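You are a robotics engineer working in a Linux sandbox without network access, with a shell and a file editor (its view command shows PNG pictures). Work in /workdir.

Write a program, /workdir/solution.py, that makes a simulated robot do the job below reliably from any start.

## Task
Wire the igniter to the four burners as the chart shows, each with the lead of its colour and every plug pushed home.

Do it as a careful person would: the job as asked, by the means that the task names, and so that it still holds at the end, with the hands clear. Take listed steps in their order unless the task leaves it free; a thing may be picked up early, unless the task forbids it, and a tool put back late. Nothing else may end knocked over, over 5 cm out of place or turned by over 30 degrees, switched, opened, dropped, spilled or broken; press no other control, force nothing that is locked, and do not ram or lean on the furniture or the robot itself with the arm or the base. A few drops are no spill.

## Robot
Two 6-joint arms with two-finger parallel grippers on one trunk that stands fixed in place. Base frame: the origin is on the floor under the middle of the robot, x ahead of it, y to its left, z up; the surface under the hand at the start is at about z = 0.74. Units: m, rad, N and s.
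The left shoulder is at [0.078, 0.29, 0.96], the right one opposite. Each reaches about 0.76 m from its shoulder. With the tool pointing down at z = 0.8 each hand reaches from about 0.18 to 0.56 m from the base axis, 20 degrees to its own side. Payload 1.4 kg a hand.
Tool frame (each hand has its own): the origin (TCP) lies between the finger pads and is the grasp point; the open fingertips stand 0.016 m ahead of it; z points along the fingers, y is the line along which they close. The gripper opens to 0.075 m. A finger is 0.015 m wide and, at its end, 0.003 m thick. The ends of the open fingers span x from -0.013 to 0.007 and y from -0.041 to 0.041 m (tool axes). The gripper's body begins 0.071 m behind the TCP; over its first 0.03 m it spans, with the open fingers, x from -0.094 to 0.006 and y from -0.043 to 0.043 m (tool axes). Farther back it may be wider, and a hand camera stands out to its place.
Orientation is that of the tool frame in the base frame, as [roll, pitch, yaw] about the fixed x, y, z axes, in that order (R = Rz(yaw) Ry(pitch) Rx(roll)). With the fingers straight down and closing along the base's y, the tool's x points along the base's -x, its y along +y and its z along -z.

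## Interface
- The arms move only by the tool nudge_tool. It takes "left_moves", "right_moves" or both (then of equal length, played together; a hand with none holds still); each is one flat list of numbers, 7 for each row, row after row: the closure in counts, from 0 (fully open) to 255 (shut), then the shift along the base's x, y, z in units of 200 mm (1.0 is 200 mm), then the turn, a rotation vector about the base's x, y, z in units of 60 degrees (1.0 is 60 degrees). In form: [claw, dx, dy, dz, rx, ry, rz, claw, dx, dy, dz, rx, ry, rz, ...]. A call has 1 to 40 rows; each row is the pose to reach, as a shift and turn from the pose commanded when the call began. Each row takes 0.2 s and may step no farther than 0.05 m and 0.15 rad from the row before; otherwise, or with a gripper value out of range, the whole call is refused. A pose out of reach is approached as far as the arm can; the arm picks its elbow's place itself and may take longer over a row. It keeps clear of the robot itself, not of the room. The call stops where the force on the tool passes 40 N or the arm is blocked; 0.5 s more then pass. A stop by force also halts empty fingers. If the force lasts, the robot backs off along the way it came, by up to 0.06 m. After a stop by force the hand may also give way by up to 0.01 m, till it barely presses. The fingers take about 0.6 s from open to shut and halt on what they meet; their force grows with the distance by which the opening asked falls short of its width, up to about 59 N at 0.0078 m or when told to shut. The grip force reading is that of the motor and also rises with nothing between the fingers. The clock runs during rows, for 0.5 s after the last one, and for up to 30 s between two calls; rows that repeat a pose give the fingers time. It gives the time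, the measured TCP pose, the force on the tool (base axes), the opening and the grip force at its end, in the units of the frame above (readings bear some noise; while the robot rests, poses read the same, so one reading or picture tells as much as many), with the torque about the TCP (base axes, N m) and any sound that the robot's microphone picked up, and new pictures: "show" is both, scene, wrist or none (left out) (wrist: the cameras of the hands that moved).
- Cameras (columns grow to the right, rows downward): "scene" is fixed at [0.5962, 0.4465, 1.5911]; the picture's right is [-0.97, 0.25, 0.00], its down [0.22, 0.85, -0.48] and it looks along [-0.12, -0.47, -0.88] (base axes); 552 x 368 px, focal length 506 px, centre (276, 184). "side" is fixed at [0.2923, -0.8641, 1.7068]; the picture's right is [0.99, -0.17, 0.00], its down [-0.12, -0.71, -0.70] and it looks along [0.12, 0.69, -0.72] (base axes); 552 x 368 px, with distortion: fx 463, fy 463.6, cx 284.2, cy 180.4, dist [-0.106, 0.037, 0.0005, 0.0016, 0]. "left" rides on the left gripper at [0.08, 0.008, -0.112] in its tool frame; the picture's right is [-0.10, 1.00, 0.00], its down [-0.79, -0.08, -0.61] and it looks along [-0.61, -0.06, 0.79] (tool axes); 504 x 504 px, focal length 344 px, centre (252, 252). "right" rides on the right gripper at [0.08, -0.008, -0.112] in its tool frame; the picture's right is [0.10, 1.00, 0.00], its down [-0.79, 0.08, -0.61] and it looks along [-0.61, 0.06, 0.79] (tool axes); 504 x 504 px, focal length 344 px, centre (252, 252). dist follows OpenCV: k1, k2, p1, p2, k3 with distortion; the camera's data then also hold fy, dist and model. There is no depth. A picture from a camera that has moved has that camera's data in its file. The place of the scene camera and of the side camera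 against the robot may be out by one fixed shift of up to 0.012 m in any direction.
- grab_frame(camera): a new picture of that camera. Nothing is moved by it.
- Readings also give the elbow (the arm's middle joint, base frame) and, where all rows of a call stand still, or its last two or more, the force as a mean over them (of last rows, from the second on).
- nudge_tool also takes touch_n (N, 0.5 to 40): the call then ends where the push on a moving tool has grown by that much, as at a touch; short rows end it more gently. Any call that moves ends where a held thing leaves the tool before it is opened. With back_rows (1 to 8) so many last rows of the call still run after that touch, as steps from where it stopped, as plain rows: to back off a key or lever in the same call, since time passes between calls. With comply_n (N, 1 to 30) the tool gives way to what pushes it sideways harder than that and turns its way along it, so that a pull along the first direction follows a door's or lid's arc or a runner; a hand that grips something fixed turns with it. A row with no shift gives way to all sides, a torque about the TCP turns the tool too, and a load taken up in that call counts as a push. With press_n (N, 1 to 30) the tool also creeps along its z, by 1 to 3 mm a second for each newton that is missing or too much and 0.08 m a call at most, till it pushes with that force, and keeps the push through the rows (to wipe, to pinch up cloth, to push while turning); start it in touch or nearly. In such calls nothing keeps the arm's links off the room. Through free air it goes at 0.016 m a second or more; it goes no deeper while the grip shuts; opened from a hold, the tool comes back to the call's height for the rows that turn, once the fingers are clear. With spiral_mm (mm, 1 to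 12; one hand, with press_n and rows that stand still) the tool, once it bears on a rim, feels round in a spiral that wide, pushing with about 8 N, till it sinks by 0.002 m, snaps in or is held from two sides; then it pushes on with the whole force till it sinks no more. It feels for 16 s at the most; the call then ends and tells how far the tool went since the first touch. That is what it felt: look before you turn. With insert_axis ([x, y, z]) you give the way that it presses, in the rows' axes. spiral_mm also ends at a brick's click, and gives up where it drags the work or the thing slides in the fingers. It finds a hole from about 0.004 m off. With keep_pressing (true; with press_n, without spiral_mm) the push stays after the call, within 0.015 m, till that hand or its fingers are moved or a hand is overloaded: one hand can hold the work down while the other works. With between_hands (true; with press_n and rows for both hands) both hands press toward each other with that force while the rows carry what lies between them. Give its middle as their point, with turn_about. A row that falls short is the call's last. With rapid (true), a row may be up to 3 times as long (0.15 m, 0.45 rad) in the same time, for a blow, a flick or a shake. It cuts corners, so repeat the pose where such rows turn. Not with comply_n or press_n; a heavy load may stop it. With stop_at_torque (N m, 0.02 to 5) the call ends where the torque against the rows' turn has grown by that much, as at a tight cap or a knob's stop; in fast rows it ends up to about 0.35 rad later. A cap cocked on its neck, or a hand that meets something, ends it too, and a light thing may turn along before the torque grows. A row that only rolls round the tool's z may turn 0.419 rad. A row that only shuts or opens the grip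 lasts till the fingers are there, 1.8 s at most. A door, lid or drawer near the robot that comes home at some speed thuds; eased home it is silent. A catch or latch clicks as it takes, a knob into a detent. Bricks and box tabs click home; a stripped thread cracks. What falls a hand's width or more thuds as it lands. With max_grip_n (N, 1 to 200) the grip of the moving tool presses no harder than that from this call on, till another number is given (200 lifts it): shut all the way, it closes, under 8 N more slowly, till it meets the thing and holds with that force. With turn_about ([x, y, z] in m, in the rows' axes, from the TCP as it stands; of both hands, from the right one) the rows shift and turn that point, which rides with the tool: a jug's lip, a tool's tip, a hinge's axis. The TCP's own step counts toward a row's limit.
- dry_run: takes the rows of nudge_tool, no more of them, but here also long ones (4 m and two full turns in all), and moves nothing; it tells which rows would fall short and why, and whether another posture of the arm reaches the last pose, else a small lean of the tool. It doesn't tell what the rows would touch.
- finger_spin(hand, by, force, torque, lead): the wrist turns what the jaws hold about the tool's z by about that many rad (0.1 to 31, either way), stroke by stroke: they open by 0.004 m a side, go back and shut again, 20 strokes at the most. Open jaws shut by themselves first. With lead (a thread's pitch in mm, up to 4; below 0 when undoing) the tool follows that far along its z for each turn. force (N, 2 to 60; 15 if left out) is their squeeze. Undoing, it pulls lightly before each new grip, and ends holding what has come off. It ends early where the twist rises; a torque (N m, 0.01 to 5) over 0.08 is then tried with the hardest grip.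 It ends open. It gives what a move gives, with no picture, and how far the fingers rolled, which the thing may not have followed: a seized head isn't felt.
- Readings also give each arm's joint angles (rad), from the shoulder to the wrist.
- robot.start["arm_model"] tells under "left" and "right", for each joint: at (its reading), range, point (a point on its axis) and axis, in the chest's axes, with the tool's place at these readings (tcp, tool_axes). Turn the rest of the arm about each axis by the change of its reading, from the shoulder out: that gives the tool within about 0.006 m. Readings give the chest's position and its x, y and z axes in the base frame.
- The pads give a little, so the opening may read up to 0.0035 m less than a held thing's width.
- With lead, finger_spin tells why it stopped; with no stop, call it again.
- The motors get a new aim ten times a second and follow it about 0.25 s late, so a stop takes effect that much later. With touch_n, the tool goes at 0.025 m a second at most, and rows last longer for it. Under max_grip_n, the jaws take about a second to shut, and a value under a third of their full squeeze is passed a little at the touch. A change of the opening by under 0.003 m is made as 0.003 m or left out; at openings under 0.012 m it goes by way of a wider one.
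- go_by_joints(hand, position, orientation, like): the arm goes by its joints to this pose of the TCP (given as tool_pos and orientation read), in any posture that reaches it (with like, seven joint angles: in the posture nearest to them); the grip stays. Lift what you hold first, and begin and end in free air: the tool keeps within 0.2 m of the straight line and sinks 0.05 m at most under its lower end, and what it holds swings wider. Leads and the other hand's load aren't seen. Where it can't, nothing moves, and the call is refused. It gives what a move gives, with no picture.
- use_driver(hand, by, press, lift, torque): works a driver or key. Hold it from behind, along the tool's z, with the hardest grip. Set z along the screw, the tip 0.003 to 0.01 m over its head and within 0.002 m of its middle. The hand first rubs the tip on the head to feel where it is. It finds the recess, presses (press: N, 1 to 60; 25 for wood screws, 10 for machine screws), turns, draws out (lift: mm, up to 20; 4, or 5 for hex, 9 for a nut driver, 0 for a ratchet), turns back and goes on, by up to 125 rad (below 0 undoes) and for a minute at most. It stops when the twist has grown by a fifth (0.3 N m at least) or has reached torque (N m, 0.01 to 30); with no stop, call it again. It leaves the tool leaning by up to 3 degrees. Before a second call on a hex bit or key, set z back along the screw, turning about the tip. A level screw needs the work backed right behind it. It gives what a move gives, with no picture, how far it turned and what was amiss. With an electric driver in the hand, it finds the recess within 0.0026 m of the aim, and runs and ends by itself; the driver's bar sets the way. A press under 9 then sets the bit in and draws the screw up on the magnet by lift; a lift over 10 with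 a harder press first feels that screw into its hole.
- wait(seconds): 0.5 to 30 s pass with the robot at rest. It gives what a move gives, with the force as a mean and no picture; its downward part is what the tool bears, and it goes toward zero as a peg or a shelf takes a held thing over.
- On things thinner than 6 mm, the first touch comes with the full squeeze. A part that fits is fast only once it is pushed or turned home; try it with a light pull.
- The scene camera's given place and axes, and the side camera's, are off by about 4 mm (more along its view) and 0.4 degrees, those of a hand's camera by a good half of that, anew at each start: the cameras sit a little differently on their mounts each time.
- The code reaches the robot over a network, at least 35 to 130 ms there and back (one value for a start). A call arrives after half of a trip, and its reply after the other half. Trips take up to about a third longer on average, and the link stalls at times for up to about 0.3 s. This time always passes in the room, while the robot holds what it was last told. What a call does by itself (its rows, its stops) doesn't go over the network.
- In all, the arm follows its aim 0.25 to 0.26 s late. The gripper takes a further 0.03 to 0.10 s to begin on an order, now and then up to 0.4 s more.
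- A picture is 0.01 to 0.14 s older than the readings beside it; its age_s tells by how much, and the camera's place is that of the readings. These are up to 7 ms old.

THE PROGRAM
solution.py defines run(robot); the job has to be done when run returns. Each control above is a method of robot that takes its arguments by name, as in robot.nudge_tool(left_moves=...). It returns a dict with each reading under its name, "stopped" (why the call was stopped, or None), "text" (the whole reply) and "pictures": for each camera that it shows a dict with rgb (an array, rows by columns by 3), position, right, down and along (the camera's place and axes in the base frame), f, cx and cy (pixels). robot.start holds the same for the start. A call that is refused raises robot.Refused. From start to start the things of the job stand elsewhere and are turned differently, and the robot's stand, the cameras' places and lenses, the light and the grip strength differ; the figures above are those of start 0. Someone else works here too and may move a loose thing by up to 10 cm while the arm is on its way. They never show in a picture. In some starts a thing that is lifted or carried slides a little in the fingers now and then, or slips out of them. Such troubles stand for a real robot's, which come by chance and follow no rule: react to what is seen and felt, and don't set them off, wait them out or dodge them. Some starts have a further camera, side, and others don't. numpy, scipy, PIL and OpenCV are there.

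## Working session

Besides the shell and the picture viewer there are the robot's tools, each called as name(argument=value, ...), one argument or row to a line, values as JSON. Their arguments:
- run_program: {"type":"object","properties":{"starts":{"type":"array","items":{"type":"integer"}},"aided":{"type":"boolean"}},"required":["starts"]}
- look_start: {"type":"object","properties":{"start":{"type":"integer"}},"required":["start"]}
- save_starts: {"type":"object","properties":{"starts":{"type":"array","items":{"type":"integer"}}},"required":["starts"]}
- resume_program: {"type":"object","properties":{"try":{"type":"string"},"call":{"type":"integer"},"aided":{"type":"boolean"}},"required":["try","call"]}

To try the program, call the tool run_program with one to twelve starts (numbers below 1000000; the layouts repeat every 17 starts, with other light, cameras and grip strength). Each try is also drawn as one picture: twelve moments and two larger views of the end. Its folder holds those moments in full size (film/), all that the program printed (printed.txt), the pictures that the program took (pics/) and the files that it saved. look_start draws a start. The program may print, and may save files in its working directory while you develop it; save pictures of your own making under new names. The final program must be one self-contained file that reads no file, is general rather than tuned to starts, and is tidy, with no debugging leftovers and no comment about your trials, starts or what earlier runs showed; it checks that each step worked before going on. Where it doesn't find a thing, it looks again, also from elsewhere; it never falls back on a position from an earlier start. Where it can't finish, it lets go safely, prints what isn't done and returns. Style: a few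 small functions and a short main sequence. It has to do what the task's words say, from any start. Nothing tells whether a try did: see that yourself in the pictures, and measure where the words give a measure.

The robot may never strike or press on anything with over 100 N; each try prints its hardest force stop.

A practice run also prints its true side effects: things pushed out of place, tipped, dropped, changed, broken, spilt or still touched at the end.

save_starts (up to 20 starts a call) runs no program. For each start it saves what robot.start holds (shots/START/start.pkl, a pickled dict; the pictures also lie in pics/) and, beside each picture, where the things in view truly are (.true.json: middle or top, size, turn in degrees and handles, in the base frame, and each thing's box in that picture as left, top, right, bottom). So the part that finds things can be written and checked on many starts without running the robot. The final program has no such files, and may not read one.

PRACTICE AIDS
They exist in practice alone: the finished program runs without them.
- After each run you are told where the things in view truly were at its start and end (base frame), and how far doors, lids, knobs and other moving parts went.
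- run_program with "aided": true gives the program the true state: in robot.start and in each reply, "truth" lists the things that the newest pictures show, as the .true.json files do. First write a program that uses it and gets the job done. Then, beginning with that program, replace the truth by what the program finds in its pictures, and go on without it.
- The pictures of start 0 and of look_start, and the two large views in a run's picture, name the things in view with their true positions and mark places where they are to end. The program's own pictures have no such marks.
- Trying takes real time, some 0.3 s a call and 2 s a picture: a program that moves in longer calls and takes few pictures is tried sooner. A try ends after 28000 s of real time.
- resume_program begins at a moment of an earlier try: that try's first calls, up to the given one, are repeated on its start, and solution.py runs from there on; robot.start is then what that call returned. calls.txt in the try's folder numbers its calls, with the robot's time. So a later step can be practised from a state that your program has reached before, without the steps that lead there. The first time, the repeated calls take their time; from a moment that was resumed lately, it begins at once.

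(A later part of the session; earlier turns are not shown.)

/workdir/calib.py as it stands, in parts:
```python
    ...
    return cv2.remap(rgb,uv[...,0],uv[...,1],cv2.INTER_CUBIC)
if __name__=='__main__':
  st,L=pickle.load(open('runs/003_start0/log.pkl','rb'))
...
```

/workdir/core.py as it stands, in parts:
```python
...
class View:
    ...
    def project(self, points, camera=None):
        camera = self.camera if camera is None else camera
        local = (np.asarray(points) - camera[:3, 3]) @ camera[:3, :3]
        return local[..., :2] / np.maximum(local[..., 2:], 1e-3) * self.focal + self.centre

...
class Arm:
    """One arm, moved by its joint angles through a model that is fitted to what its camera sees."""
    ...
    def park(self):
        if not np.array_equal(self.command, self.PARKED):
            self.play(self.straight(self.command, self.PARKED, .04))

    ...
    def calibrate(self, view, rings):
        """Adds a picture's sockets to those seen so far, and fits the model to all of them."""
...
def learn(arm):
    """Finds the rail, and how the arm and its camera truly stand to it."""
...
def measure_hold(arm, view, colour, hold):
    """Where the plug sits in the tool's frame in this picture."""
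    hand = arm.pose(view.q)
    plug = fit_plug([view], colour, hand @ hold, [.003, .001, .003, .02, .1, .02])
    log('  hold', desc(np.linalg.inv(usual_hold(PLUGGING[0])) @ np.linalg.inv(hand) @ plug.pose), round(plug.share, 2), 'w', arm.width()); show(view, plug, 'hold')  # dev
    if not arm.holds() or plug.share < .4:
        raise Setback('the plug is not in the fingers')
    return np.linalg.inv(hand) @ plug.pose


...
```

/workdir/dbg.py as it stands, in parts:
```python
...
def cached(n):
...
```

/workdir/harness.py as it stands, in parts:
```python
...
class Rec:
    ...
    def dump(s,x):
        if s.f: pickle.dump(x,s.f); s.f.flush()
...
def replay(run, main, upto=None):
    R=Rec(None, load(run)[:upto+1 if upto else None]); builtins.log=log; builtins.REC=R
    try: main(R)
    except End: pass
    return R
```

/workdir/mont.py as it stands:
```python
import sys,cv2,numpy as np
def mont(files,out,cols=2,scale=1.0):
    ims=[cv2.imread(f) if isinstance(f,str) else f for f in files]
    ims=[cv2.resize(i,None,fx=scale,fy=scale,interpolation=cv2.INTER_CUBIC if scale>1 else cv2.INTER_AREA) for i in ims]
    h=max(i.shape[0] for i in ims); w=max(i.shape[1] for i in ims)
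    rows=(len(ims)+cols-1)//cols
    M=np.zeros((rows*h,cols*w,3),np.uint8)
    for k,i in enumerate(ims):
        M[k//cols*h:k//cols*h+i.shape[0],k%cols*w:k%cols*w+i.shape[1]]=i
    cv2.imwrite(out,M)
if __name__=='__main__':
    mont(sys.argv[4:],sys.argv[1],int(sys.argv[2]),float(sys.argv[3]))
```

run_program(
  starts=[0,9],
  aided=true,
)

```text
start 0: the program crashed; ended at 0 s after 0 calls; force stops 0; side effects: none; picture: runs/018_start0/film.png
truly, at the start (base frame, m): red ignition lead middle [0.377, 0.01, 0.743]; red lead plug middle [0.379, 0.207, 0.746], turned 2.0 degrees; red lead plug middle [0.391, -0.186, 0.746], turned -178.0 degrees; yellow ignition lead middle [0.337, -0.075, 0.743]; yellow lead plug middle [0.296, 0.117, 0.746], turned 13.0 degrees; yellow lead plug middle [0.393, -0.264, 0.746], turned -166.0 degrees; blue ignition lead middle [0.322, 0.09, 0.744]; blue lead plug middle [0.333, 0.287, 0.746], turned -2.0 degrees; blue lead plug middle [0.292, -0.103, 0.747], turned 156.0 degrees; white ignition lead middle [0.431, 0.039, 0.743]; white lead plug middle [0.45, 0.235, 0.746], turned -3.0 degrees; white lead plug middle [0.428, -0.158, 0.746], turned 177.0 degrees
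truly, at the end (base frame, m): red ignition lead middle [0.377, 0.01, 0.743]; red lead plug middle [0.379, 0.207, 0.746], turned 2.0 degrees; red lead plug middle [0.391, -0.186, 0.746], turned -178.0 degrees; yellow ignition lead middle [0.337, -0.075, 0.743]; yellow lead plug middle [0.296, 0.117, 0.746], turned 13.0 degrees; yellow lead plug middle [0.393, -0.264, 0.746], turned -166.0 degrees; blue ignition lead middle [0.322, 0.09, 0.744]; blue lead plug middle [0.333, 0.287, 0.746], turned -2.0 degrees; blue lead plug middle [0.292, -0.103, 0.747], turned 156.0 degrees; white ignition lead middle [0.431, 0.039, 0.743]; white lead plug middle [0.45, 0.235, 0.746], turned -3.0 degrees; white lead plug middle [0.428, -0.158, 0.746], turned 177.0 degrees
Traceback (most recent call last):
  File "solution.py", line 1, in <module>
    import harness, core, dbg
ModuleNotFoundError: No module named 'harness'

start 9: the program crashed; ended at 0 s after 0 calls; force stops 0; side effects: none; picture: runs/018_start9/film.png
truly, at the start (base frame, m): red ignition lead middle [0.427, 0.0, 0.743]; red lead plug middle [0.435, 0.197, 0.746], turned 0.0 degrees; red lead plug middle [0.435, -0.197, 0.746], turned 180.0 degrees; yellow ignition lead middle [0.32, 0.005, 0.743]; yellow lead plug middle [0.332, 0.202, 0.746], turned 0.0 degrees; yellow lead plug middle [0.313, -0.192, 0.746], turned 172.0 degrees; blue ignition lead middle [0.352, -0.058, 0.743]; blue lead plug middle [0.394, 0.135, 0.746], turned -10.0 degrees; blue lead plug middle [0.325, -0.253, 0.746], turned 170.0 degrees; white ignition lead middle [0.46, -0.101, 0.743]; white lead plug middle [0.458, 0.096, 0.746], turned 3.0 degrees; white lead plug middle [0.478, -0.297, 0.746],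 turned -177.0 degrees
truly, at the end (base frame, m): red ignition lead middle [0.427, 0.0, 0.743]; red lead plug middle [0.435, 0.197, 0.746], turned 0.0 degrees; red lead plug middle [0.435, -0.197, 0.746], turned 180.0 degrees; yellow ignition lead middle [0.32, 0.005, 0.743]; yellow lead plug middle [0.332, 0.202, 0.746], turned 0.0 degrees; yellow lead plug middle [0.313, -0.192, 0.746], turned 172.0 degrees; blue ignition lead middle [0.352, -0.058, 0.743]; blue lead plug middle [0.394, 0.135, 0.746], turned -10.0 degrees; blue lead plug middle [0.325, -0.253, 0.746], turned 170.0 degrees; white ignition lead middle [0.46, -0.101, 0.743]; white lead plug middle [0.458, 0.096, 0.746], turned 3.0 degrees; white lead plug middle [0.478, -0.297, 0.746], turned -177.0 degrees
Traceback (most recent call last):
  File "solution.py", line 1, in <module>
    import harness, core, dbg
ModuleNotFoundError: No module named 'harness'
```

```bash
cd /workdir && cat > solution.py <<'E'
import sys; sys.path.insert(0, '/workdir')
import harness, core, dbg
def run(robot): harness.run(robot, core.run)
E
cat >> dbg.py <<'E'
def truth(col,near=None):
    return [(np.round(np.array(t['centre'])*1e3).astype(int).tolist(),t['yaw'],t['tilt']) for t in REC.last.get('truth',[]) if t['name']==col+' lead plug']
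builtins.truth=truth
E
sed -i "s/'w', arm.width()); show/'w', arm.width(), truth(colour)); show/" part3.py; cat part1.py part2.py part3.py > core.py
```

```text
(no output)
```

run_program(
  starts=[0,9],
  aided=true,
)

```text
start 0: the program ran to its end; ended at 1060 s after 407 calls; force stops 0; side effects: none; picture: runs/019_start0/film.png
truly, at the start (base frame, m): red ignition lead middle [0.377, 0.01, 0.743]; red lead plug middle [0.379, 0.207, 0.746], turned 2.0 degrees; red lead plug middle [0.391, -0.186, 0.746], turned -178.0 degrees; yellow ignition lead middle [0.337, -0.075, 0.743]; yellow lead plug middle [0.296, 0.117, 0.746], turned 13.0 degrees; yellow lead plug middle [0.393, -0.264, 0.746], turned -166.0 degrees; blue ignition lead middle [0.322, 0.09, 0.744]; blue lead plug middle [0.333, 0.287, 0.746], turned -2.0 degrees; blue lead plug middle [0.292, -0.103, 0.747], turned 156.0 degrees; white ignition lead middle [0.431, 0.039, 0.743]; white lead plug middle [0.45, 0.235, 0.746], turned -3.0 degrees; white lead plug middle [0.428, -0.158, 0.746], turned 177.0 degrees
truly, at the end (base frame, m): red ignition lead middle [0.353, 0.078, 0.758]; red lead plug middle [0.382, 0.221, 0.748], turned -25.0 degrees; red lead plug middle [0.466, 0.06, 0.777], turned -89.0 degrees; yellow ignition lead middle [0.335, -0.077, 0.743]; yellow lead plug middle [0.296, 0.116, 0.746], turned 12.0 degrees; yellow lead plug middle [0.376, -0.268, 0.746], turned 180.0 degrees; blue ignition lead middle [0.319, 0.09, 0.744]; blue lead plug middle [0.333, 0.287, 0.746], turned -1.0 degrees; blue lead plug middle [0.291, -0.103, 0.747], turned 159.0 degrees; white ignition lead middle [0.282, 0.042, 0.754]; white lead plug middle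 [0.342, 0.202, 0.749], turned 164.0 degrees; white lead plug middle [0.333, -0.077, 0.749], turned 68.0 degrees
white plug: the plug is not in the fingers
white plug: the plug does not go home
yellow plug: the fingers did not close on the plug alone
red plug: the plug is no longer there
white plug: the plug is no longer there
white plug: the fingers did not close on the plug alone
blue plug: the fingers did not close on the plug alone
yellow plug: the plug is no longer there
blue plug: the plug is no longer there
white plug: the plug is no longer there
white plug: the plug is no longer there
red plug: the fingers did not close on the plug alone
yellow plug: the fingers did not close on the plug alone
white plug: the plug is no longer there
white plug: the plug is no longer there
white plug: the fingers did not close on the plug alone
white plug: the plug is no longer there
blue plug: the plug is no longer there
yellow plug: the plug is no longer there
white plug: the plug is no longer there
Not done: socket 1 from the left has no blue plug
Not done: socket 2 from the left has no red plug
Not done: socket 4 from the left has no yellow plug
Not done: socket 5 from the left has no blue plug
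Not done: socket 6 from the left has no white plug
Not done: socket 7 from the left has no white plug
Not done: socket 8 from the left has no yellow plug

start 9: the program ran to its end; ended at 1099 s after 429 calls; force stops 0; side effects: none; picture: runs/019_start9/film.png
truly, at the start (base frame, m): red ignition lead middle [0.427, 0.0, 0.743]; red lead plug middle [0.435, 0.197, 0.746], turned 0.0 degrees; red lead plug middle [0.435, -0.197, 0.746], turned 180.0 degrees; yellow ignition lead middle [0.32, 0.005, 0.743]; yellow lead plug middle [0.332, 0.202, 0.746], turned 0.0 degrees; yellow lead plug middle [0.313, -0.192, 0.746], turned 172.0 degrees; blue ignition lead middle [0.352, -0.058, 0.743]; blue lead plug middle [0.394, 0.135, 0.746], turned -10.0 degrees; blue lead plug middle [0.325, -0.253, 0.746], turned 170.0 degrees; white ignition lead middle [0.46, -0.101, 0.743]; white lead plug middle [0.458, 0.096, 0.746], turned 3.0 degrees; white lead plug middle [0.478, -0.297, 0.746], turned -177.0 degrees
truly, at the end (base frame, m): red ignition lead middle [0.397, 0.083, 0.752]; red lead plug middle [0.45, 0.206, 0.748], turned -44.0 degrees; red lead plug middle [0.517, 0.06, 0.776], turned -89.0 degrees; yellow ignition lead middle [0.317, 0.005, 0.743]; yellow lead plug middle [0.327, 0.202, 0.746], turned 2.0 degrees; yellow lead plug middle [0.313, -0.192, 0.746], turned 176.0 degrees; blue ignition lead middle [0.374, 0.097, 0.75]; blue lead plug middle [0.517, 0.186, 0.776], turned -90.0 degrees; blue lead plug middle [0.333, -0.078, 0.746], turned 179.0 degrees; white ignition lead middle [0.396, -0.023, 0.751]; white lead plug middle [0.443, 0.123, 0.747], turned -60.0 degrees; white lead plug middle [0.517, -0.118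, 0.776], turned -90.0 degrees
white plug: the plug does not go home
red plug: the fingers did not close on the plug alone
white plug: the fingers did not close on the plug alone
yellow plug: the fingers did not close on the plug alone
red plug: the plug is no longer there
white plug: the plug is no longer there
yellow plug: the fingers did not close on the plug alone
red plug: the plug is no longer there
white plug: the fingers did not close on the plug alone
yellow plug: the plug is no longer there
red plug: the plug is no longer there
white plug: the plug is no longer there
yellow plug: the plug is no longer there
red plug: the plug is no longer there
white plug: the plug is no longer there
yellow plug: the fingers did not close on the plug alone
red plug: the plug is no longer there
white plug: the plug is no longer there
yellow plug: the plug is no longer there
red plug: the plug is no longer there
Not done: socket 2 from the left has no red plug
Not done: socket 4 from the left has no yellow plug
Not done: socket 5 from the left has no blue plug
Not done: socket 6 from the left has no white plug
Not done: socket 8 from the left has no yellow plug
```

```bash
cd /workdir; cut -c1-210 runs/019_start0/log.txt | head -130; tail -1 runs/019_start0/log.txt
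```

```text
left mount [0.022  2.7298 3.8772] [-0.  -0.6  0.   0.6]
  calibrate [2, 3, 4, 5] before 14.8 rms 0.20
  calibrate [0, 1, 2, 3, 4, 5, 6, 7] before 0.7 rms 0.04
  calibrate [2, 3, 4, 5] before 8.3 rms 0.13
  calibrate [1, 2, 3, 4, 5, 6] before 0.7 rms 0.14
  calibrate [2, 3, 4, 5] before 2.8 rms 0.19
  calibrate [2, 3, 4, 5, 6, 7] before 0.9 rms 0.18
  calibrate [2, 3, 4, 5] before 4.4 rms 0.41
  calibrate [0, 1, 2, 3, 4, 5, 6] before 1.7 rms 0.38
  calibrate [2, 3, 4, 5] before 4.8 rms 0.59
  calibrate [0, 1, 2, 3, 4, 5] before 2.2 rms 0.60
  calibrate [2, 3, 4, 5] before 2.3 rms 0.59
  calibrate [1, 2, 3, 4, 5, 6] before 1.0 rms 0.58
[ 0.468  -0.0059  0.7731 -0.0109 -0.0005  0.006   0.0004  0.0389 -0.0248  0.0353  0.0336 -0.0348 -0.0074 -0.0005 -0.0008 -0.0016  0.0028 -0.0043  0.0001]
right mount [-4.3635  1.3797  0.7495] [-0.   0.4  0.  -0.4]
  calibrate [2, 3, 4, 5] before 29.9 rms 0.09
  calibrate [0, 1, 2, 3, 4, 5, 6, 7] before 1.7 rms 0.04
  calibrate [2, 3, 4, 5] before 5.3 rms 0.17
  calibrate [1, 2, 3, 4, 5, 6] before 1.0 rms 0.20
  calibrate [2, 3, 4, 5] before 3.1 rms 0.25
  calibrate [0, 1, 2, 3, 4, 5] before 1.3 rms 0.28
  calibrate [2, 3, 4, 5] before 4.6 rms 0.49
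  calibrate [1, 2, 3, 4, 5, 6, 7] before 2.4 rms 0.56
  calibrate [2, 3, 4, 5] before 5.4 rms 0.64
  calibrate [2, 3, 4, 5, 6, 7] before 1.4 rms 0.63
  calibrate [2, 3, 4, 5] before 4.3 rms 0.65
  calibrate [1, 2, 3, 4, 5, 6] before 0.7 rms 0.64
[ 0.4883  0.0028  0.7689  0.0041 -0.0002  0.0054  0.0029 -0.0428 -0.0105 -0.0128  0.0343 -0.032   0.031  -0.0006  0.0006 -0.002  -0.0035 -0.0027 -0.0006]
chart 27 0 left {2: 'red', 1: 'red', 3: 'yellow', 7: 'yellow', 4: 'blue', 0: 'blue', 5: 'white', 6: 'white'} 0.9378728
survey y(-184,116,103) 1.06 b(-188,-100,-116) 0.74 b(-147,288,90) 0.99 r(-101,207,93) 0.92 r(-89,-186,-90) 0.91 y(-87,-264,-77) 1.02 w(-52,-157,-94) 1.04 w(-31,235,88) 0.97
JOB right white (-31.1,234.9,-29.5|y88 p-0 r-0) (41, -18, 0) 5
  above (-34.5,236.1,-29.5|y87 p0 r0) 0.96
  near (-32.9,237.8,-31.1|y82 p0 r0) 0.52
  off [2.0127 0.7333 2.182 ]
  width 0.0117
  calibrate [2, 3, 4, 5, 6, 7] before 1.2 rms 0.62
  hold (-2.4,0.0,-1.5|y-1 p1 r0) 0.77 w 0.0117 [([420, -88, 811], -89.0, 91), ([417, -188, 746], 15.0, 90)]
  spot [ 0.      0.0823 -0.138 ]
  hold (-5.0,-0.0,-2.0|y-1 p6 r1) 0.84 w 0.0117 [([447, -61, 775], -89.0, 90), ([417, -188, 746], 15.0, 90)]
  aimed (-27.0,0.4,0.5|y0 p0 r-0)
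  light -6.8 (-19.8,-60.6,1.6|y-0 p-0 r-0) [-6.8, -0.1, 1.1]
  hard -5.6 None [0.2, -0.6, 1.9]
  pull -8.1 None [0.2, -0.5, 1.5]
  hold (-5.7,0.0,-2.2|y-1 p9 r1) 0.74 w 0.0117 [([450, -60, 777], -89.0, 85), ([418, -189, 746], 16.0, 90)]
  aimed (-25.8,2.2,1.1|y0 p0 r0)
  light -7.3 (-20.3,-60.6,2.6|y0 p-0 r-0) [-6.8, -1.3, 2.6]
  hard -7.0 None [-5.6, -2.4, 3.0]
  pull -9.5 None [0.4, -0.1, 3.9]
  hold (-7.6,0.1,-4.9|y0 p9 r0) 0.44 w 0.0116 [([461, -60, 778], -90.0, 84), ([418, -189, 746], 18.0, 90)]
  aimed (-25.0,1.8,-0.1|y-0 p0 r0)
  light -9.6 (-22.6,-60.6,0.5|y0 p-1 r-0) [-3.6, 0.8, -2.2]
  hard -10.2 None [1.5, 1.4, -1.3]
  pull -13.3 None [2.9, -0.1, -0.9]
  hold (-6.5,0.1,-2.8|y0 p14 r0) 0.58 w 0.0116 [([446, -62, 776], -89.0, 81), ([418, -189, 746], 18.0, 90)]
  aimed (-27.1,-0.3,-3.1|y-0 p-0 r-0)
  light -10.0 (-23.0,-59.8,-2.7|y0 p-2 r-0) [-5.2, 0.1, 1.0]
  [73] t=187.3 stopped in row 15 (right hand): the arm was blocked; the commanded pose is now the measured one
  hard -25.5 None [-2.3, -1.6, 0.4]
  pull -12.6 None [-1.7, 0.0, 0.3]
  hold (-6.2,0.1,-3.0|y0 p16 r0) 0.45 w 0.0116 [([458, -59, 771], -90.0, 78), ([418, -189, 746], 19.0, 90)]
  aimed (-24.3,5.0,3.7|y-0 p1 r0)
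  light -9.0 (-22.0,-54.7,2.7|y0 p-1 r0) [-10.5, -1.0, 1.5]
  [79] t=202.5 stopped in row 12 (right hand): the arm was blocked; the commanded pose is now the measured one
  hard -32.4 None [-3.4, -0.7, -0.3]
  pull -11.2 None [-1.9, -0.4, -0.7]
  hold (-6.5,0.2,-2.5|y1 p17 r0) 0.38 w 0.0116 [([458, -56, 768], -90.0, 77), ([419, -190, 746], 19.0, 90)]
SETBACK the plug is not in the fingers
survey y(-183,111,104) 0.63 b(-188,-100,-116) 0.90 b(-147,288,90) 0.99 r(-101,207,93) 0.98 r(-89,-186,-90) 0.91 w(-88,259,39) 1.10 y(-86,-264,-77) 1.07 w(-82,-55,-71) 1.08
JOB left white (-81.5,-55.4,-29.5|y-71 p0 r-0) (41, 0, 0) 6
  above (-83.6,-60.8,-29.5|y-69 p0 r-0) 0.98
  near (-83.5,-60.2,-28.8|y-69 p-0 r-4) 0.74
  off [-0.1934  1.7785 -1.0713]
  width 0.0117
  calibrate [3, 4, 6, 7] before 1.5 rms 0.59
  hold (1.0,-0.2,1.1|y-0 p1 r-0) 0.45 w 0.0117 [([375, 243, 749], 167.0, 90), ([426, -85, 815], -1.0, 90)]
  spot [ 0.     -0.3415 -0.2782]
  hold (1.4,-0.2,0.9|y-0 p6 r-0) 0.51 w 0.0117 [([367, 227, 749], -179.0, 90), ([447, -115, 773], 131.0, 90)]
  aimed (-27.4,-0.3,1.8|y0 p-0 r-0)
  light -5.3 (-18.3,-118.6,4.3|y-0 p0 r0) [-4.1, 1.0, 1.1]
  hard -6.9 None [-1.8, 4.3, 0.7]
  pull -27.1 None [0.7, -0.9, -1.0]
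  hold (1.3,-0.3,-0.2|y-1 p7 r-0) 0.62 w 0.0117 [([370, 222, 746], 159.0, 90), ([448, -119, 778], 177.0, 84)]
  aimed (-27.7,1.4,-3.7|y0 p0 r0)
  light -5.7 (-18.7,-119.3,2.4|y-0 p0 r-0) [-4.9, 1.3, 0.6]
  hard -7.0 None [-2.7, 2.2, -0.3]
  pull -27.5 None [0.7, -1.4, -0.6]
  hold (1.5,-0.3,0.1|y-1 p5 r-0) 0.64 w 0.0117 [([370, 221, 746], 143.0, 90), ([447, -117, 775], 178.0, 83)]
  aimed (-27.5,0.4,1.4|y-0 p0 r-0)
  light -5.0 (-18.0,-119.0,7.6|y-0 p1 r-0) [-4.6, 0.4, 0.0]
  hard -6.8 None [-1.5, 0.7, -0.4]
  pull -26.1 None [-0.4, 1.7, 0.3]
  hold (1.6,-0.3,-0.5|y-1 p8 r-0) 0.62 w 0.0117 [([369, 221, 746], 156.0, 90), ([449, -120, 780], -176.0, 86)]
  aimed (-27.8,0.5,-5.2|y0 p0 r0)
  light -3.2 (-16.2,-116.1,0.8|y0 p0 r1) [-5.7, 1.3, 1.7]
  hard -2.3 None [-3.4, 3.5, 1.8]
  pull -6.3 None [3.7, -1.6, 2.1]
  hold (1.0,-0.4,-0.6|y-1 p9 r-0) 0.57 w 0.0117 [([369, 221, 746], 161.0, 90), ([461, -118, 778], -168.0, 84)]
  aimed (-20.6,-1.7,1.0|y0 p1 r-1)
  light -3.2 (-16.2,-116.6,1.4|y0 p0 r-0) [-3.1, 1.2, -1.2]
  hard -5.3 None [-1.0, 2.4, -1.2]
  pull -9.4 None [3.5, 1.1, -0.4]
  hold (0.3,-0.3,-0.5|y-1 p10 r0) 0.49 w 0.0117 [([369, 221, 746], 137.0, 90), ([444, -112, 774], 173.0, 80)]
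  aimed (-33.0,-2.4,-0.5|y-1 p-1 r0)
  light -6.9 (-19.9,-123.3,4.8|y-0 p-0 r0) [-3.0, 1.0, -0.7]
  hard -9.1 None [-1.8, 3.5, -0.5]
  pull -33.1 None [1.6, -1.3, -0.4]
SETBACK the plug does not go home
survey b(-188,-100,-112) 0.77 y(-184,115,102) 1.03 w(-141,188,96) 1.02 b(-148,287,90) 0.99 w(-143,-61,-19) 1.17 r(-88,-198,-84) 0.92 r(-98,189,94) 0.97 y(-87,-263,-77) 1.07
JOB right yellow (-86.7,-263.5,-29.5|y-77 p-0 r0) (41, 0, 0) 7
  above (-88.0,-267.7,-29.5|y-76 p0 r-0) 0.99
  near (-88.3,-265.2,-26.9|y-76 p1 r-2) 0.94
  off [20.747   4.5884 12.6736]
  width 0.0
SETBACK the fingers did not close on the plug alone
survey b(-188,-100,-113) 0.97 y(-184,115,102) 1.10 w(-141,188,96) 1.04 b(-147,288,90) 1.01 w(-143,-61,-20) 1.18 r(-88,-198,-85) 0.88 r(-98,190,94) 0.96 y(-87,-264,-77) 1.05
JOB left red (-87.5,-197.9,-29.5|y-85 p-0 r0) (41, 0, 0) 2
  above (-90.4,-200.3,-29.5|y-84 p0 r-0) 0.98
  near (-90.4,-199.8,-29.1|y-83 p0 r-2) 0.58
  off [-5.1245 -1.6545  1.2417]
  width 0.0118
  calibrate [0, 1, 2, 3, 4, 5] before 1.7 rms 0.60
  hold (0.7,-0.3,0.5|y-0 p1 r0) 0.82 w 0.0117 [([381, 219, 746], 140.0, 90), ([415, 88, 814], -91.0, 92)]
  spot [0.     0.1142 0.042 ]
  hold (1.3,-0.4,-0.3|y-1 p5 r1) 0.8 w 0.0117 [([381, 220, 747], -20.0, 90), ([440, 59, 775], -90.0, 90)]
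  aimed (-25.6,0.4,1.2|y-0 p0 r-0)
  light -5.3 (-18.3,59.8,4.9|y-0 p0 r-0) [-9.0, 1.7, 1.8]
  hard -6.2 None [-4.5, -1.5, -0.8]
  pull -26.4 None [-0.7, 0.2, -0.3]
  hold (1.5,-0.4,-0.5|y-0 p5 r1) 0.73 w 0.0117 [([381, 221, 746], -7.0, 90), ([447, 62, 779], -89.0, 87)]
  aimed (-26.4,-0.2,-0.1|y0 p0 r0)
END calls 407 t 1060.2 real 1655 cpu 171
```

View /workdir/runs/019_start0/dbg.png

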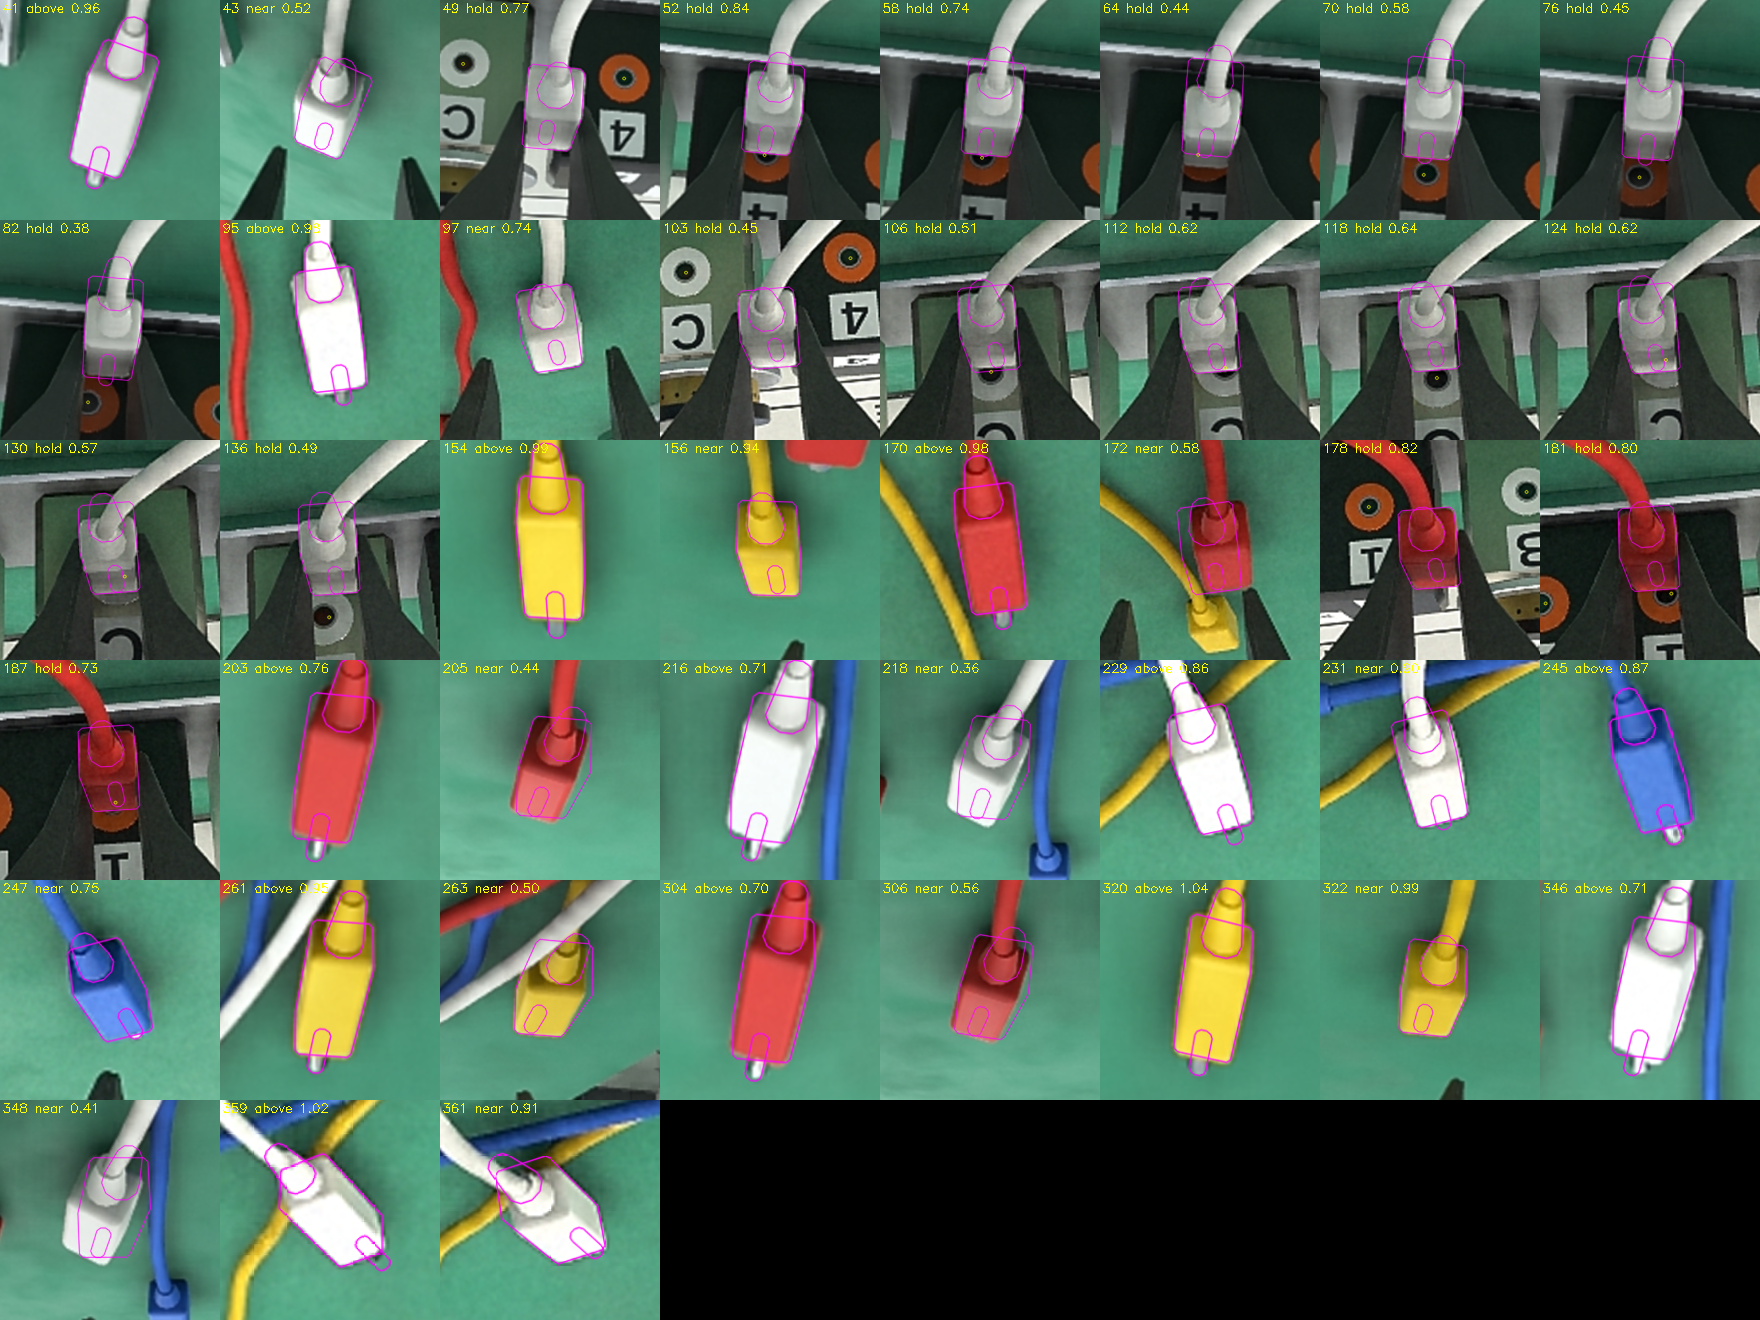

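```bash
cd /workdir && ls old; sed -n 1,200p calib4.py | head -70; grep -n "off\|aimed\|rms" runs/019_start9/log.txt | cut -c1-90 | head -60 | paste - - | cut -c1-190
```

```text
calib2.py
core_015.py
core_017.py
dev1.py
tmp.py
from calib import *
run=sys.argv[1]
st,L=pickle.load(open(f'runs/{run}/log.pkl','rb'))
P=[(l[0],l[4]['pictures'][l[0]],np.array(l[4][l[0]+'_joint angles'])[J],pose(l[4],l[0])) for l in L if l[4].get('pictures')]
K={h:Kin(st,h) for h in('left','right')}
obs,x0=pickle.load(open(f'runs/{run}/obs.pkl','rb'))
Y=np.array([.186,.118,.06,.02,-.02,-.06,-.118,-.186])
G={'o':(6,.04),'s':(3,.05),'r':(3,.06),'t':(3,.005),'m':(3,.002),'n':(3,.004),'g':(6,.02),'b':(6,.005),'w':(3,.05)}
def unpack(e,mode):
    d={};i=0
    for k,(n,s) in G.items():
        d[k]=e[i:i+n]*s if k in mode else np.zeros(n); i+=n*(k in mode)
    return d
PRE=[K[h].fk(q,True) for h,p,q,_ in P]
def camof(d,i):
    h,p,q,(Pr,Rr)=P[i]; C=cam(p); P0,R0,Jm,pts,ax=PRE[i]
    com=P0+R0@np.array([-.044,0,-.11]); lev=np.einsum('ij,ij->i',np.cross(com-pts,[0,0,-1]),ax)
    dq=d['o']+d['g']*(q-np.array([.5,.5,1.6,.8,1.6,.5]))+d['b']*np.tanh(lev/.01); dq[1:4]+=d['s']*lev[1:4]
    P1,R1=K[h].fk(q+dq); P1=Pr+P1-P0; R1=rot(d['w'])@R1@R0.T@Rr
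    P1=P1+R1@d['t']; R1=R1@rot(d['r'])
    return P1+R1@(Rr.T@(C[0]-Pr)+d['m']),R1@Rr.T@C[1]@rot(d['n'])
I=np.array([o[0] for o in obs]);Kk=np.array([o[1] for o in obs]);UV=np.array([o[2] for o in obs])
def res(x,mode):
    n=(len(x)-4)//2; d={'left':unpack(x[4:4+n],mode),'right':unpack(x[4+n:],mode)}
    X=x[:3]+Y[:,None]*np.array([-np.sin(x[3]),np.cos(x[3]),0]); r=np.zeros_like(UV)
    for i in set(I): r[I==i]=proj(camof(d[P[i][0]],i),X[Kk[I==i]])-UV[I==i]
    return np.r_[r.ravel()/.4,x[4:]]
np.set_printoptions(suppress=True,linewidth=200)
for mode in sys.argv[2:]:
    n=sum(G[k][0] for k in mode)
    s=least_squares(res,np.r_[x0[:4],np.zeros(2*n)],loss='soft_l1',args=(mode,),x_scale='jac',max_nfev=25); y=s.x
    print(mode,'cost',round(s.cost,1),'rms px',(np.std(s.fun[:2*len(obs)])*.4).round(2),y[:4].round(4))
    for e in(y[4:4+n],y[4+n:]):
        d=unpack(e,mode); print('    ',*[k+str((d[k]*(1000 if k in'tm' else 1 if k in 'sg' else 57.3)).round(3 if k in 'sg' else 1)) for k in mode])
r=s.fun[:2*len(obs)].reshape(-1,2)*.4
for i in sorted(set(I)): print(i,P[i][0],P[i][2].round(2),(I==i).sum(),r[I==i].mean(0).round(2),r[I==i].std(0).round(2),P[i][1]['age_s'])
2:  calibrate [2, 3, 4, 5] before 15.9 rms 0.13	3:  calibrate [0, 1, 2, 3, 4, 5, 6, 7] before 1.4 rms 0.03
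4:  calibrate [2, 3, 4, 5] before 9.1 rms 0.11	5:  calibrate [1, 2, 3, 4, 5, 6] before 0.8 rms 0.09
6:  calibrate [2, 3, 4, 5] before 1.4 rms 0.13	7:  calibrate [2, 3, 4, 5, 6, 7] before 0.6 rms 0.10
8:  calibrate [2, 3, 4, 5] before 4.4 rms 0.40	9:  calibrate [0, 1, 2, 3, 4, 5, 6] before 1.3 rms 0.39
10:  calibrate [2, 3, 4, 5] before 6.5 rms 0.74	11:  calibrate [0, 1, 2, 3, 4, 5] before 1.8 rms 0.71
12:  calibrate [2, 3, 4, 5] before 3.3 rms 0.70	13:  calibrate [1, 2, 3, 4, 5, 6] before 0.5 rms 0.68
16:  calibrate [2, 3, 4, 5] before 14.1 rms 0.11	17:  calibrate [0, 1, 2, 3, 4, 5, 6, 7] before 1.6 rms 0.03
18:  calibrate [2, 3, 4, 5] before 6.1 rms 0.18	19:  calibrate [1, 2, 3, 4, 5, 6] before 0.7 rms 0.08
20:  calibrate [2, 3, 4, 5] before 2.8 rms 0.14	21:  calibrate [0, 1, 2, 3, 4, 5] before 0.8 rms 0.14
22:  calibrate [2, 3, 4, 5] before 4.9 rms 0.49	23:  calibrate [1, 2, 3, 4, 5, 6, 7] before 2.3 rms 0.51
24:  calibrate [2, 3, 4, 5] before 7.0 rms 0.83	25:  calibrate [2, 3, 4, 5, 6, 7] before 2.0 rms 0.80
26:  calibrate [2, 3, 4, 5] before 3.2 rms 0.78	27:  calibrate [1, 2, 3, 4, 5, 6] before 1.0 rms 0.77
34:  off [-0.9724  0.3487 -0.681 ]	36:  calibrate [4, 5, 6, 7] before 2.9 rms 0.85
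40:  aimed (-26.9,-0.4,-0.9|y-0 p0 r-0)	49:  off [-0.4053 -0.7781 -1.2563]
51:  calibrate [2, 3, 4, 5, 7] before 2.8 rms 0.90	55:  aimed (-27.4,0.1,-1.1|y0 p-0 r-0)
60:  aimed (-21.9,2.8,2.5|y-0 p1 r1)	65:  aimed (-27.5,0.5,2.0|y0 p0 r-0)
70:  aimed (-26.0,0.2,-1.8|y0 p0 r0)	76:  aimed (-23.2,2.7,3.2|y0 p1 r-0)
82:  aimed (-26.6,-2.0,1.7|y0 p0 r0)	92:  off [26.7047  4.4596  4.8191]
99:  off [-0.9671  1.3208 -0.6063]	101:  calibrate [0, 1, 2, 3, 4, 5] before 1.7 rms 0.66
105:  aimed (-26.6,1.6,-0.1|y0 p0 r-0)	114:  off [26.1277  4.4218  4.6014]
121:  off [-0.2794  0.3414 -0.0203]	123:  calibrate [0, 1] before 0.5 rms 0.65
127:  aimed (-28.1,-0.6,-0.7|y0 p0 r0)	136:  off [26.7175  4.4619  4.2154]
153:  off [25.4745  4.4086  3.4569]	165:  off [25.7456  4.6467  3.4375]
198:  off [26.1676  4.9676  4.3671]	
```

```bash
cd /workdir && cat > t4.py <<'E'
from dbg import *
from core import *
import harness,core,sys
harness.log=lambda *a:None
def learned(run):
    out=[]
    def main(robot):
        arms=[Arm(robot,'left'),Arm(robot,'right')]; out.extend(arms)
        for a in arms: a.park()
        for a in arms: learn(a)
    harness.replay(run,main); return out
if __name__=='__main__':
  A=learned('019_start0')+learned('019_start9')+[a for n in(1,2,3,4,5,8,9,10) for a in cached(n)]
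  for a in A:
    S=a.SPREAD.copy(); s=''
    for t,r in((.001,.004),(.01,.004),(.001,.06),(.01,.06)):
        a.SPREAD=S.copy(); a.SPREAD[13:16]=t; a.SPREAD[16:]=r; v=list(a.sightings)[-1]; msg=[]
        builtins.log=msg.append; a.calibrate(v,a.sightings[v]); a.calibrate(v,a.sightings[v])
        s+=f' | {msg[-1][-4:]} {(a.model[13:16]*1e3).round(1)} {np.degrees(a.model[16:]).round(1) if r>.01 else ""}'
    print(a.side[0],s,a.model[:4].round(4))
E
python t4.py
```

```text
l  | 0.58 [-0.5 -0.8 -1.6]  | 0.57 [-1.5 -1.3 -3.2]  | 0.58 [-0.4 -0.6 -1.6] [ 0.3 -0.3 -0.1] | 0.57 [-1.5 -1.9 -3.3] [ 0.3 -0.1 -1.5] [ 0.467  -0.0058  0.7727 -0.0106]
r  | 0.64 [-0.6  0.6 -2. ]  | 0.62 [-2.3  1.1 -4.5]  | 0.64 [-0.5  0.  -2. ] [-0.3 -0.2 -0.7] | 0.62 [-2.3  0.  -4.7] [-0.4  0.  -0.5] [0.4869 0.0023 0.7695 0.0038]
l  | 0.68 [-0.5 -0.5 -2.2]  | 0.66 [-2.1 -1.  -4.5]  | 0.66 [-0.4 -0.  -2.4] [ 0.9 -0.3 -0.7] | 0.63 [-2.5  0.3 -5.3] [ 1.2 -0.  -0.8] [0.5159 0.0024 0.7731 0.0005]
r  | 0.77 [-0.7  0.5 -2.3]  | 0.75 [-2.3  1.  -4.5]  | 0.76 [-0.6  0.1 -2.4] [-0.6 -0.2  0.2] | 0.73 [-2.6  0.  -5.1] [-0.8  0.1  0.5] [0.5214 0.0007 0.7693 0.0013]
l  | 0.32 [1.3 1.2 1.1]  | 0.11 [5.1 2.  7.4]  | 0.32 [1.2 1.1 1.2] [-0.4  0.   1. ] | 0.11 [5.3 5.2 7.9] [ 0.1 -0.2  3.8] [0.5154 0.0056 0.7656 0.0007]
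r  | 0.28 [ 0.6 -0.5  1.2]  | 0.12 [ 4.1 -1.4  6.7]  | 0.27 [ 0.5 -0.1  1.2] [-0.   0.3  0.9] | 0.11 [ 4.3 -1.6  6.6] [-0.2  0.1  0.4] [ 0.5271 -0.0111  0.7671 -0.0142]
l  | 0.33 [-0.2  0.1 -1.7]  | 0.29 [-2.7 -0.  -5.7]  | 0.33 [-0.2 -0.4 -1.7] [-0.1  0.1 -0.8] | 0.29 [-3.  -0.9 -6. ] [ 0.1  0.2 -1.6] [ 0.5382  0.0971  0.7765 -0.0044]
r  | 0.14 [-0.3  0.2  0.4]  | 0.13 [0.1 0.4 1.6]  | 0.13 [-0.4  0.3  0.5] [ 0.3 -0.1 -0.3] | 0.11 [-0.7  1.3  1.5] [ 0.7 -0.1  0.2] [ 0.5232  0.1013  0.7712 -0.0065]
l  | 0.26 [ 1.4  1.7 -0.4]  | 0.21 [2.4 3.1 0.5]  | 0.24 [ 1.5  0.6 -0.4] [-0.4 -0.1 -1.6] | 0.21 [3.1 2.9 1.1] [ 0.  -0.3 -0.2] [ 0.4549 -0.0429  0.7601  0.0147]
r  | 0.32 [-0.3  0.8 -1.4]  | 0.26 [-2.1  1.2 -4.9]  | 0.31 [-0.3 -0.2 -1.5] [-0.3  0.1 -1.5] | 0.25 [-2.6 -1.3 -5.9] [-0.7  0.2 -1.6] [ 0.4711 -0.0549  0.7836  0.0044]
l  | 0.32 [1.6 0.9 0.2]  | 0.19 [4.8 3.  5.2]  | 0.29 [1.6 0.1 0.2] [ 0.2  0.1 -3.4] | 0.14 [5.9 3.5 6.6] [ 0.9 -0.1 -2.8] [ 0.4684 -0.04    0.7653  0.0099]
r  | 0.36 [-0.1  0.6 -1.1]  | 0.33 [-1.5  1.  -4.2]  | 0.36 [-0.1  0.  -1.1] [-0.   0.1 -1.2] | 0.33 [-1.8 -0.3 -4.6] [-0.3  0.2 -0.9] [ 0.4767 -0.0554  0.7853  0.007 ]
l  | 0.33 [1.1 2.2 0.4]  | 0.24 [2.9 4.5 2.2]  | 0.28 [1.6 0.1 0.2] [-0.1 -0.1 -5. ] | 0.23 [4.  1.5 2.8] [ 0.2 -0.4 -4.6] [ 0.4576 -0.0407  0.7596  0.0205]
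r  | 0.39 [-0.1 -0.1 -0.8]  | 0.39 [-1.2 -0.2 -2.8]  | 0.40 [-0.2  0.5 -0.8] [-0.   0.1  1.3] | 0.39 [-1.4  1.3 -3.2] [-0.1  0.1  2.5] [ 0.4704 -0.054   0.7807 -0.0077]
l  | 0.34 [1.9 1.2 0.3]  | 0.17 [5.1 2.7 5. ]  | 0.32 [1.9 0.3 0.3] [-0.4 -0.1 -0.8] | 0.16 [6.2 3.3 6.3] [ 0.2 -0.5  0.3] [ 0.4736 -0.0324  0.7668  0.0226]
r  | 0.47 [ 0.1  1.6 -1.4]  | 0.44 [-0.6  2.2 -3.6]  | 0.46 [ 0.1  0.4 -1.6] [-0.3  0.3 -1.5] | 0.43 [-1.3  0.7 -4.8] [-0.6  0.4 -0.4] [ 0.4588 -0.0445  0.7777  0.0255]
l  | 0.25 [1.  0.4 0.9]  | 0.10 [4.  1.  5.4]  | 0.24 [1.  0.1 0.9] [ 0.2  0.  -1.1] | 0.08 [4.5 1.3 5.7] [ 0.3 -0.2 -0.6] [0.5171 0.0049 0.7667 0.0047]
r  | 0.33 [ 0.9 -0.5  1.5]  | 0.11 [ 5.  -1.4  8.1]  | 0.33 [ 0.8 -0.1  1.5] [0.1 0.2 0.6] | 0.10 [ 5.2 -1.2  8.3] [ 0.  -0.1  0.1] [ 0.5239 -0.0035  0.7652 -0.0033]
l  | 0.30 [1.2 0.  1. ]  | 0.11 [5.2 0.7 6.3]  | 0.29 [ 1.1 -0.5  1. ] [-0.1  0.  -0.9] | 0.10 [ 5.4 -0.7  6.4] [ 0.  -0.2 -1.8] [0.5303 0.0066 0.7625 0.0084]
r  | 0.34 [ 0.8 -0.4  1.4]  | 0.11 [ 5.2 -1.2  8. ]  | 0.33 [ 0.7 -0.   1.5] [ 0.5 -0.1 -0.7] | 0.10 [ 5.4 -1.4  8.5] [ 0.3 -0.3 -1. ] [ 0.5316 -0.0093  0.7658 -0.0112]
```

```bash
cd /workdir && cat > t5.py <<'E'
from t4 import *
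import pickle
def full(run,upto):
    out=[]
    class A2(Arm):
        def __init__(s,*a): super().__init__(*a); out.append(s); s.trail=[s.command]
        def play(s,path,*a,**k):
            s.trail+=list(path); return super().play(path,*a,**k)
        def look(s):
            v=super().look(); T=np.array(s.trail); d=np.zeros(6)
            x=T[0].copy()
            for q in T:
                n=np.clip(x,q-.01,q+.01); d=np.where(n!=x,np.sign(n-x),d); x=n
            v.dir=d; v.cmd=s.command; return v
    core.Arm=A2; builtins.show=lambda *a:None
    harness.replay(run,core.run,upto); core.Arm=Arm
    return out
D=[]
for run,upto in(('019_start0',190),('019_start9',200)):
    for a in full(run,upto):
        print(run,a.side)
        for v,r in a.sightings.items():
            e=v.project(SOCKETS[list(r)])-list(r.values()); print('  ',v.q.round(2),v.dir.astype(int),((v.q-v.cmd)*1e3).round(0),len(r),e.mean(0).round(2),e.std(0).round(2))
        D.append(({k:getattr(a,k) for k in('zero','limits','points','axes','tool','mount','model','side')},[(v.q,v.dir,v.focal,v.centre,r) for v,r in a.sightings.items()]))
pickle.dump(D,open('cache/D.pkl','wb'))
E
python t5.py
```

```text
white plug: the plug is not in the fingers
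white plug: the plug does not go home
yellow plug: the fingers did not close on the plug alone
019_start0 left
   [0.86 0.4  1.25 1.24 1.83 0.83] [ 1  1 -1 -1  1  1] [-6. -6.  9. -6. -5. -7.] 8 [0.07 0.12] [0.18 0.12]
   [0.75 0.63 1.28 0.87 1.86 0.66] [-1  1 -1 -1  1 -1] [10. -5.  9. -1. -2.  9.] 6 [-1.15 -0.3 ] [0.26 0.15]
   [ 0.61  0.41  1.73  0.41  1.52 -0.15] [-1 -1  1 -1 -1 -1] [ 1.  9. -9.  8.  2.  3.] 6 [ 0.67 -0.19] [0.32 0.3 ]
   [0.89 0.73 1.25 0.92 2.23 1.21] [ 1  1 -1  1  1  1] [ -3. -13.  12. -11.  -6.  -8.] 7 [0.66 0.15] [0.56 0.71]
   [0.76 0.35 2.08 0.03 2.12 0.54] [-1 -1  1 -1 -1 -1] [ 5.  7. -8. 13.  8. 11.] 6 [-0.6 -0.3] [0.48 0.4 ]
   [ 0.47 -0.18  1.82  1.31  1.67  0.43] [-1 -1 -1  1 -1 -1] [12. 15. -7. -3.  4. 14.] 6 [0.31 0.25] [0.04 0.26]
   [0.97 0.78 1.43 0.43 2.17 0.79] [ 1  1  1 -1  1  1] [  1. -10.   9.   2.   5.   3.] 4 [0.72 0.28] [0.04 0.16]
   [ 0.69  0.34  2.2  -0.03  2.    0.5 ] [-1  1  1 -1  1  1] [ 14. -25.  16.  21. -10.   1.] 6 [-0.54  0.08] [0.44 0.39]
019_start0 right
   [0.87 0.41 1.23 1.27 1.83 0.84] [ 1  1 -1 -1  1  1] [ -2.   3. -14.  16.  -4.   1.] 8 [-0.25  0.06] [0.32 0.15]
   [0.72 0.6  1.34 0.86 1.87 0.68] [-1  1  1 -1  1 -1] [  1. -13.   7.  -1.  -5.   5.] 6 [ 1.37 -0.28] [0.27 0.26]
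   [ 0.57  0.47  1.66  0.51  1.48 -0.12] [-1 -1  1 -1 -1 -1] [1. 2. 2. 2. 0. 1.] 6 [-0.65 -0.18] [0.39 0.44]
   [0.85 0.8  1.14 1.03 2.2  1.23] [ 1  1 -1  1  1  1] [-1. -8.  4. -5. -4. -2.] 7 [-0.71  0.31] [0.48 0.67]
   [0.71 0.39 2.03 0.11 2.07 0.55] [-1 -1  1 -1 -1 -1] [ 2.  4. -8.  9. -0.  2.] 6 [ 0.48 -0.37] [0.51 0.2 ]
   [ 0.41 -0.13  1.78  1.37  1.65  0.42] [-1 -1 -1  1 -1 -1] [-2. -6.  7. -1.  1. -1.] 6 [-0.09  0.25] [0.12 0.16]
   [0.64 0.41 2.12 0.03 1.98 0.52] [-1  1  1 -1  1  1] [ 6. -5. -1.  8. -1.  2.] 6 [0.06 0.16] [0.46 0.24]
white plug: the plug does not go home
red plug: the fingers did not close on the plug alone
white plug: the fingers did not close on the plug alone
019_start9 left
   [0.86 0.39 1.26 1.24 1.83 0.83] [ 1  1 -1 -1  1  1] [ -3. -11.  14.  -8.  -5.  -5.] 8 [0.13 0.07] [0.14 0.02]
   [0.68 0.79 1.01 0.95 1.83 0.62] [-1  1 -1 -1  1 -1] [ 3. -9.  5.  6.  2.  5.] 6 [-1.24 -0.23] [0.15 0.24]
   [ 0.54  0.57  1.5   0.49  1.47 -0.18] [-1 -1  1 -1 -1 -1] [ 3. 10. -9. 13.  5. -2.] 6 [ 0.84 -0.27] [0.26 0.42]
   [0.8  0.88 0.99 0.98 2.18 1.14] [ 1  1 -1  1  1  1] [ -0. -11.  11.  -7.  -3.  -7.] 7 [0.93 0.4 ] [0.55 0.74]
   [0.66 0.46 1.93 0.02 2.04 0.48] [-1 -1  1 -1 -1 -1] [ 1.  5. -1.  2.  1.  3.] 6 [-0.8  -0.38] [0.53 0.23]
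   [ 0.37 -0.01  1.67  1.29  1.63  0.35] [-1 -1 -1  1 -1 -1] [ 0.  4.  6. -4.  3. -0.] 6 [0.07 0.26] [0.04 0.14]
   [ 0.58  0.46  2.01 -0.01  1.94  0.45] [-1  1  1 -1  1  1] [  1. -10.   1.   4.   1.  -3.] 6 [-0.15  0.11] [0.67 0.12]
   [0.24 0.35 2.14 0.   1.71 0.19] [-1  1  1 -1 -1 -1] [-5. -7. -7. 13. -6. -2.] 2 [ 0.13 -0.03] [0.17 0.14]
019_start9 right
   [0.87 0.4  1.25 1.24 1.83 0.84] [ 1  1 -1 -1  1  1] [-1. -4.  6. -6. -1.  2.] 8 [-0.5   0.14] [0.16 0.03]
   [0.67 0.79 1.01 0.96 1.84 0.62] [-1  1 -1 -1  1 -1] [ 3. -6.  5.  3.  1.  7.] 6 [ 1.62 -0.37] [0.03 0.25]
   [ 0.53  0.58  1.49  0.5   1.47 -0.17] [-1 -1  1 -1 -1 -1] [ 3.  6.  3. -3.  6.  7.] 6 [-0.9  -0.14] [0.03 0.59]
   [0.79 0.89 0.97 0.99 2.19 1.15] [ 1  1 -1  1  1  1] [ -2. -15.  20. -18.  -4.  -5.] 7 [-0.82  0.51] [0.77 0.71]
   [0.66 0.48 1.92 0.03 2.05 0.48] [-1 -1  1 -1 -1 -1] [ 5.  7. -2.  3.  9.  4.] 6 [ 0.8  -0.93] [0.71 0.23]
   [ 0.37 -0.01  1.68  1.3   1.64  0.36] [-1 -1 -1  1 -1 -1] [ 4. -4. 12. -4.  4.  6.] 6 [0.3 0.1] [0.05 0.15]
   [ 0.44  0.4   2.13 -0.1   1.87  0.34] [ 1  1  1 -1 -1 -1] [-0. -5. -5.  8. 10.  5.] 4 [-1.79  0.43] [0.32 0.05]
   [ 0.58  0.49  1.99 -0.01  1.95  0.45] [-1  1  1 -1  1  1] [-1. -5.  2. -3. -8. -1.] 5 [1.19 0.33] [0.69 0.28]
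```

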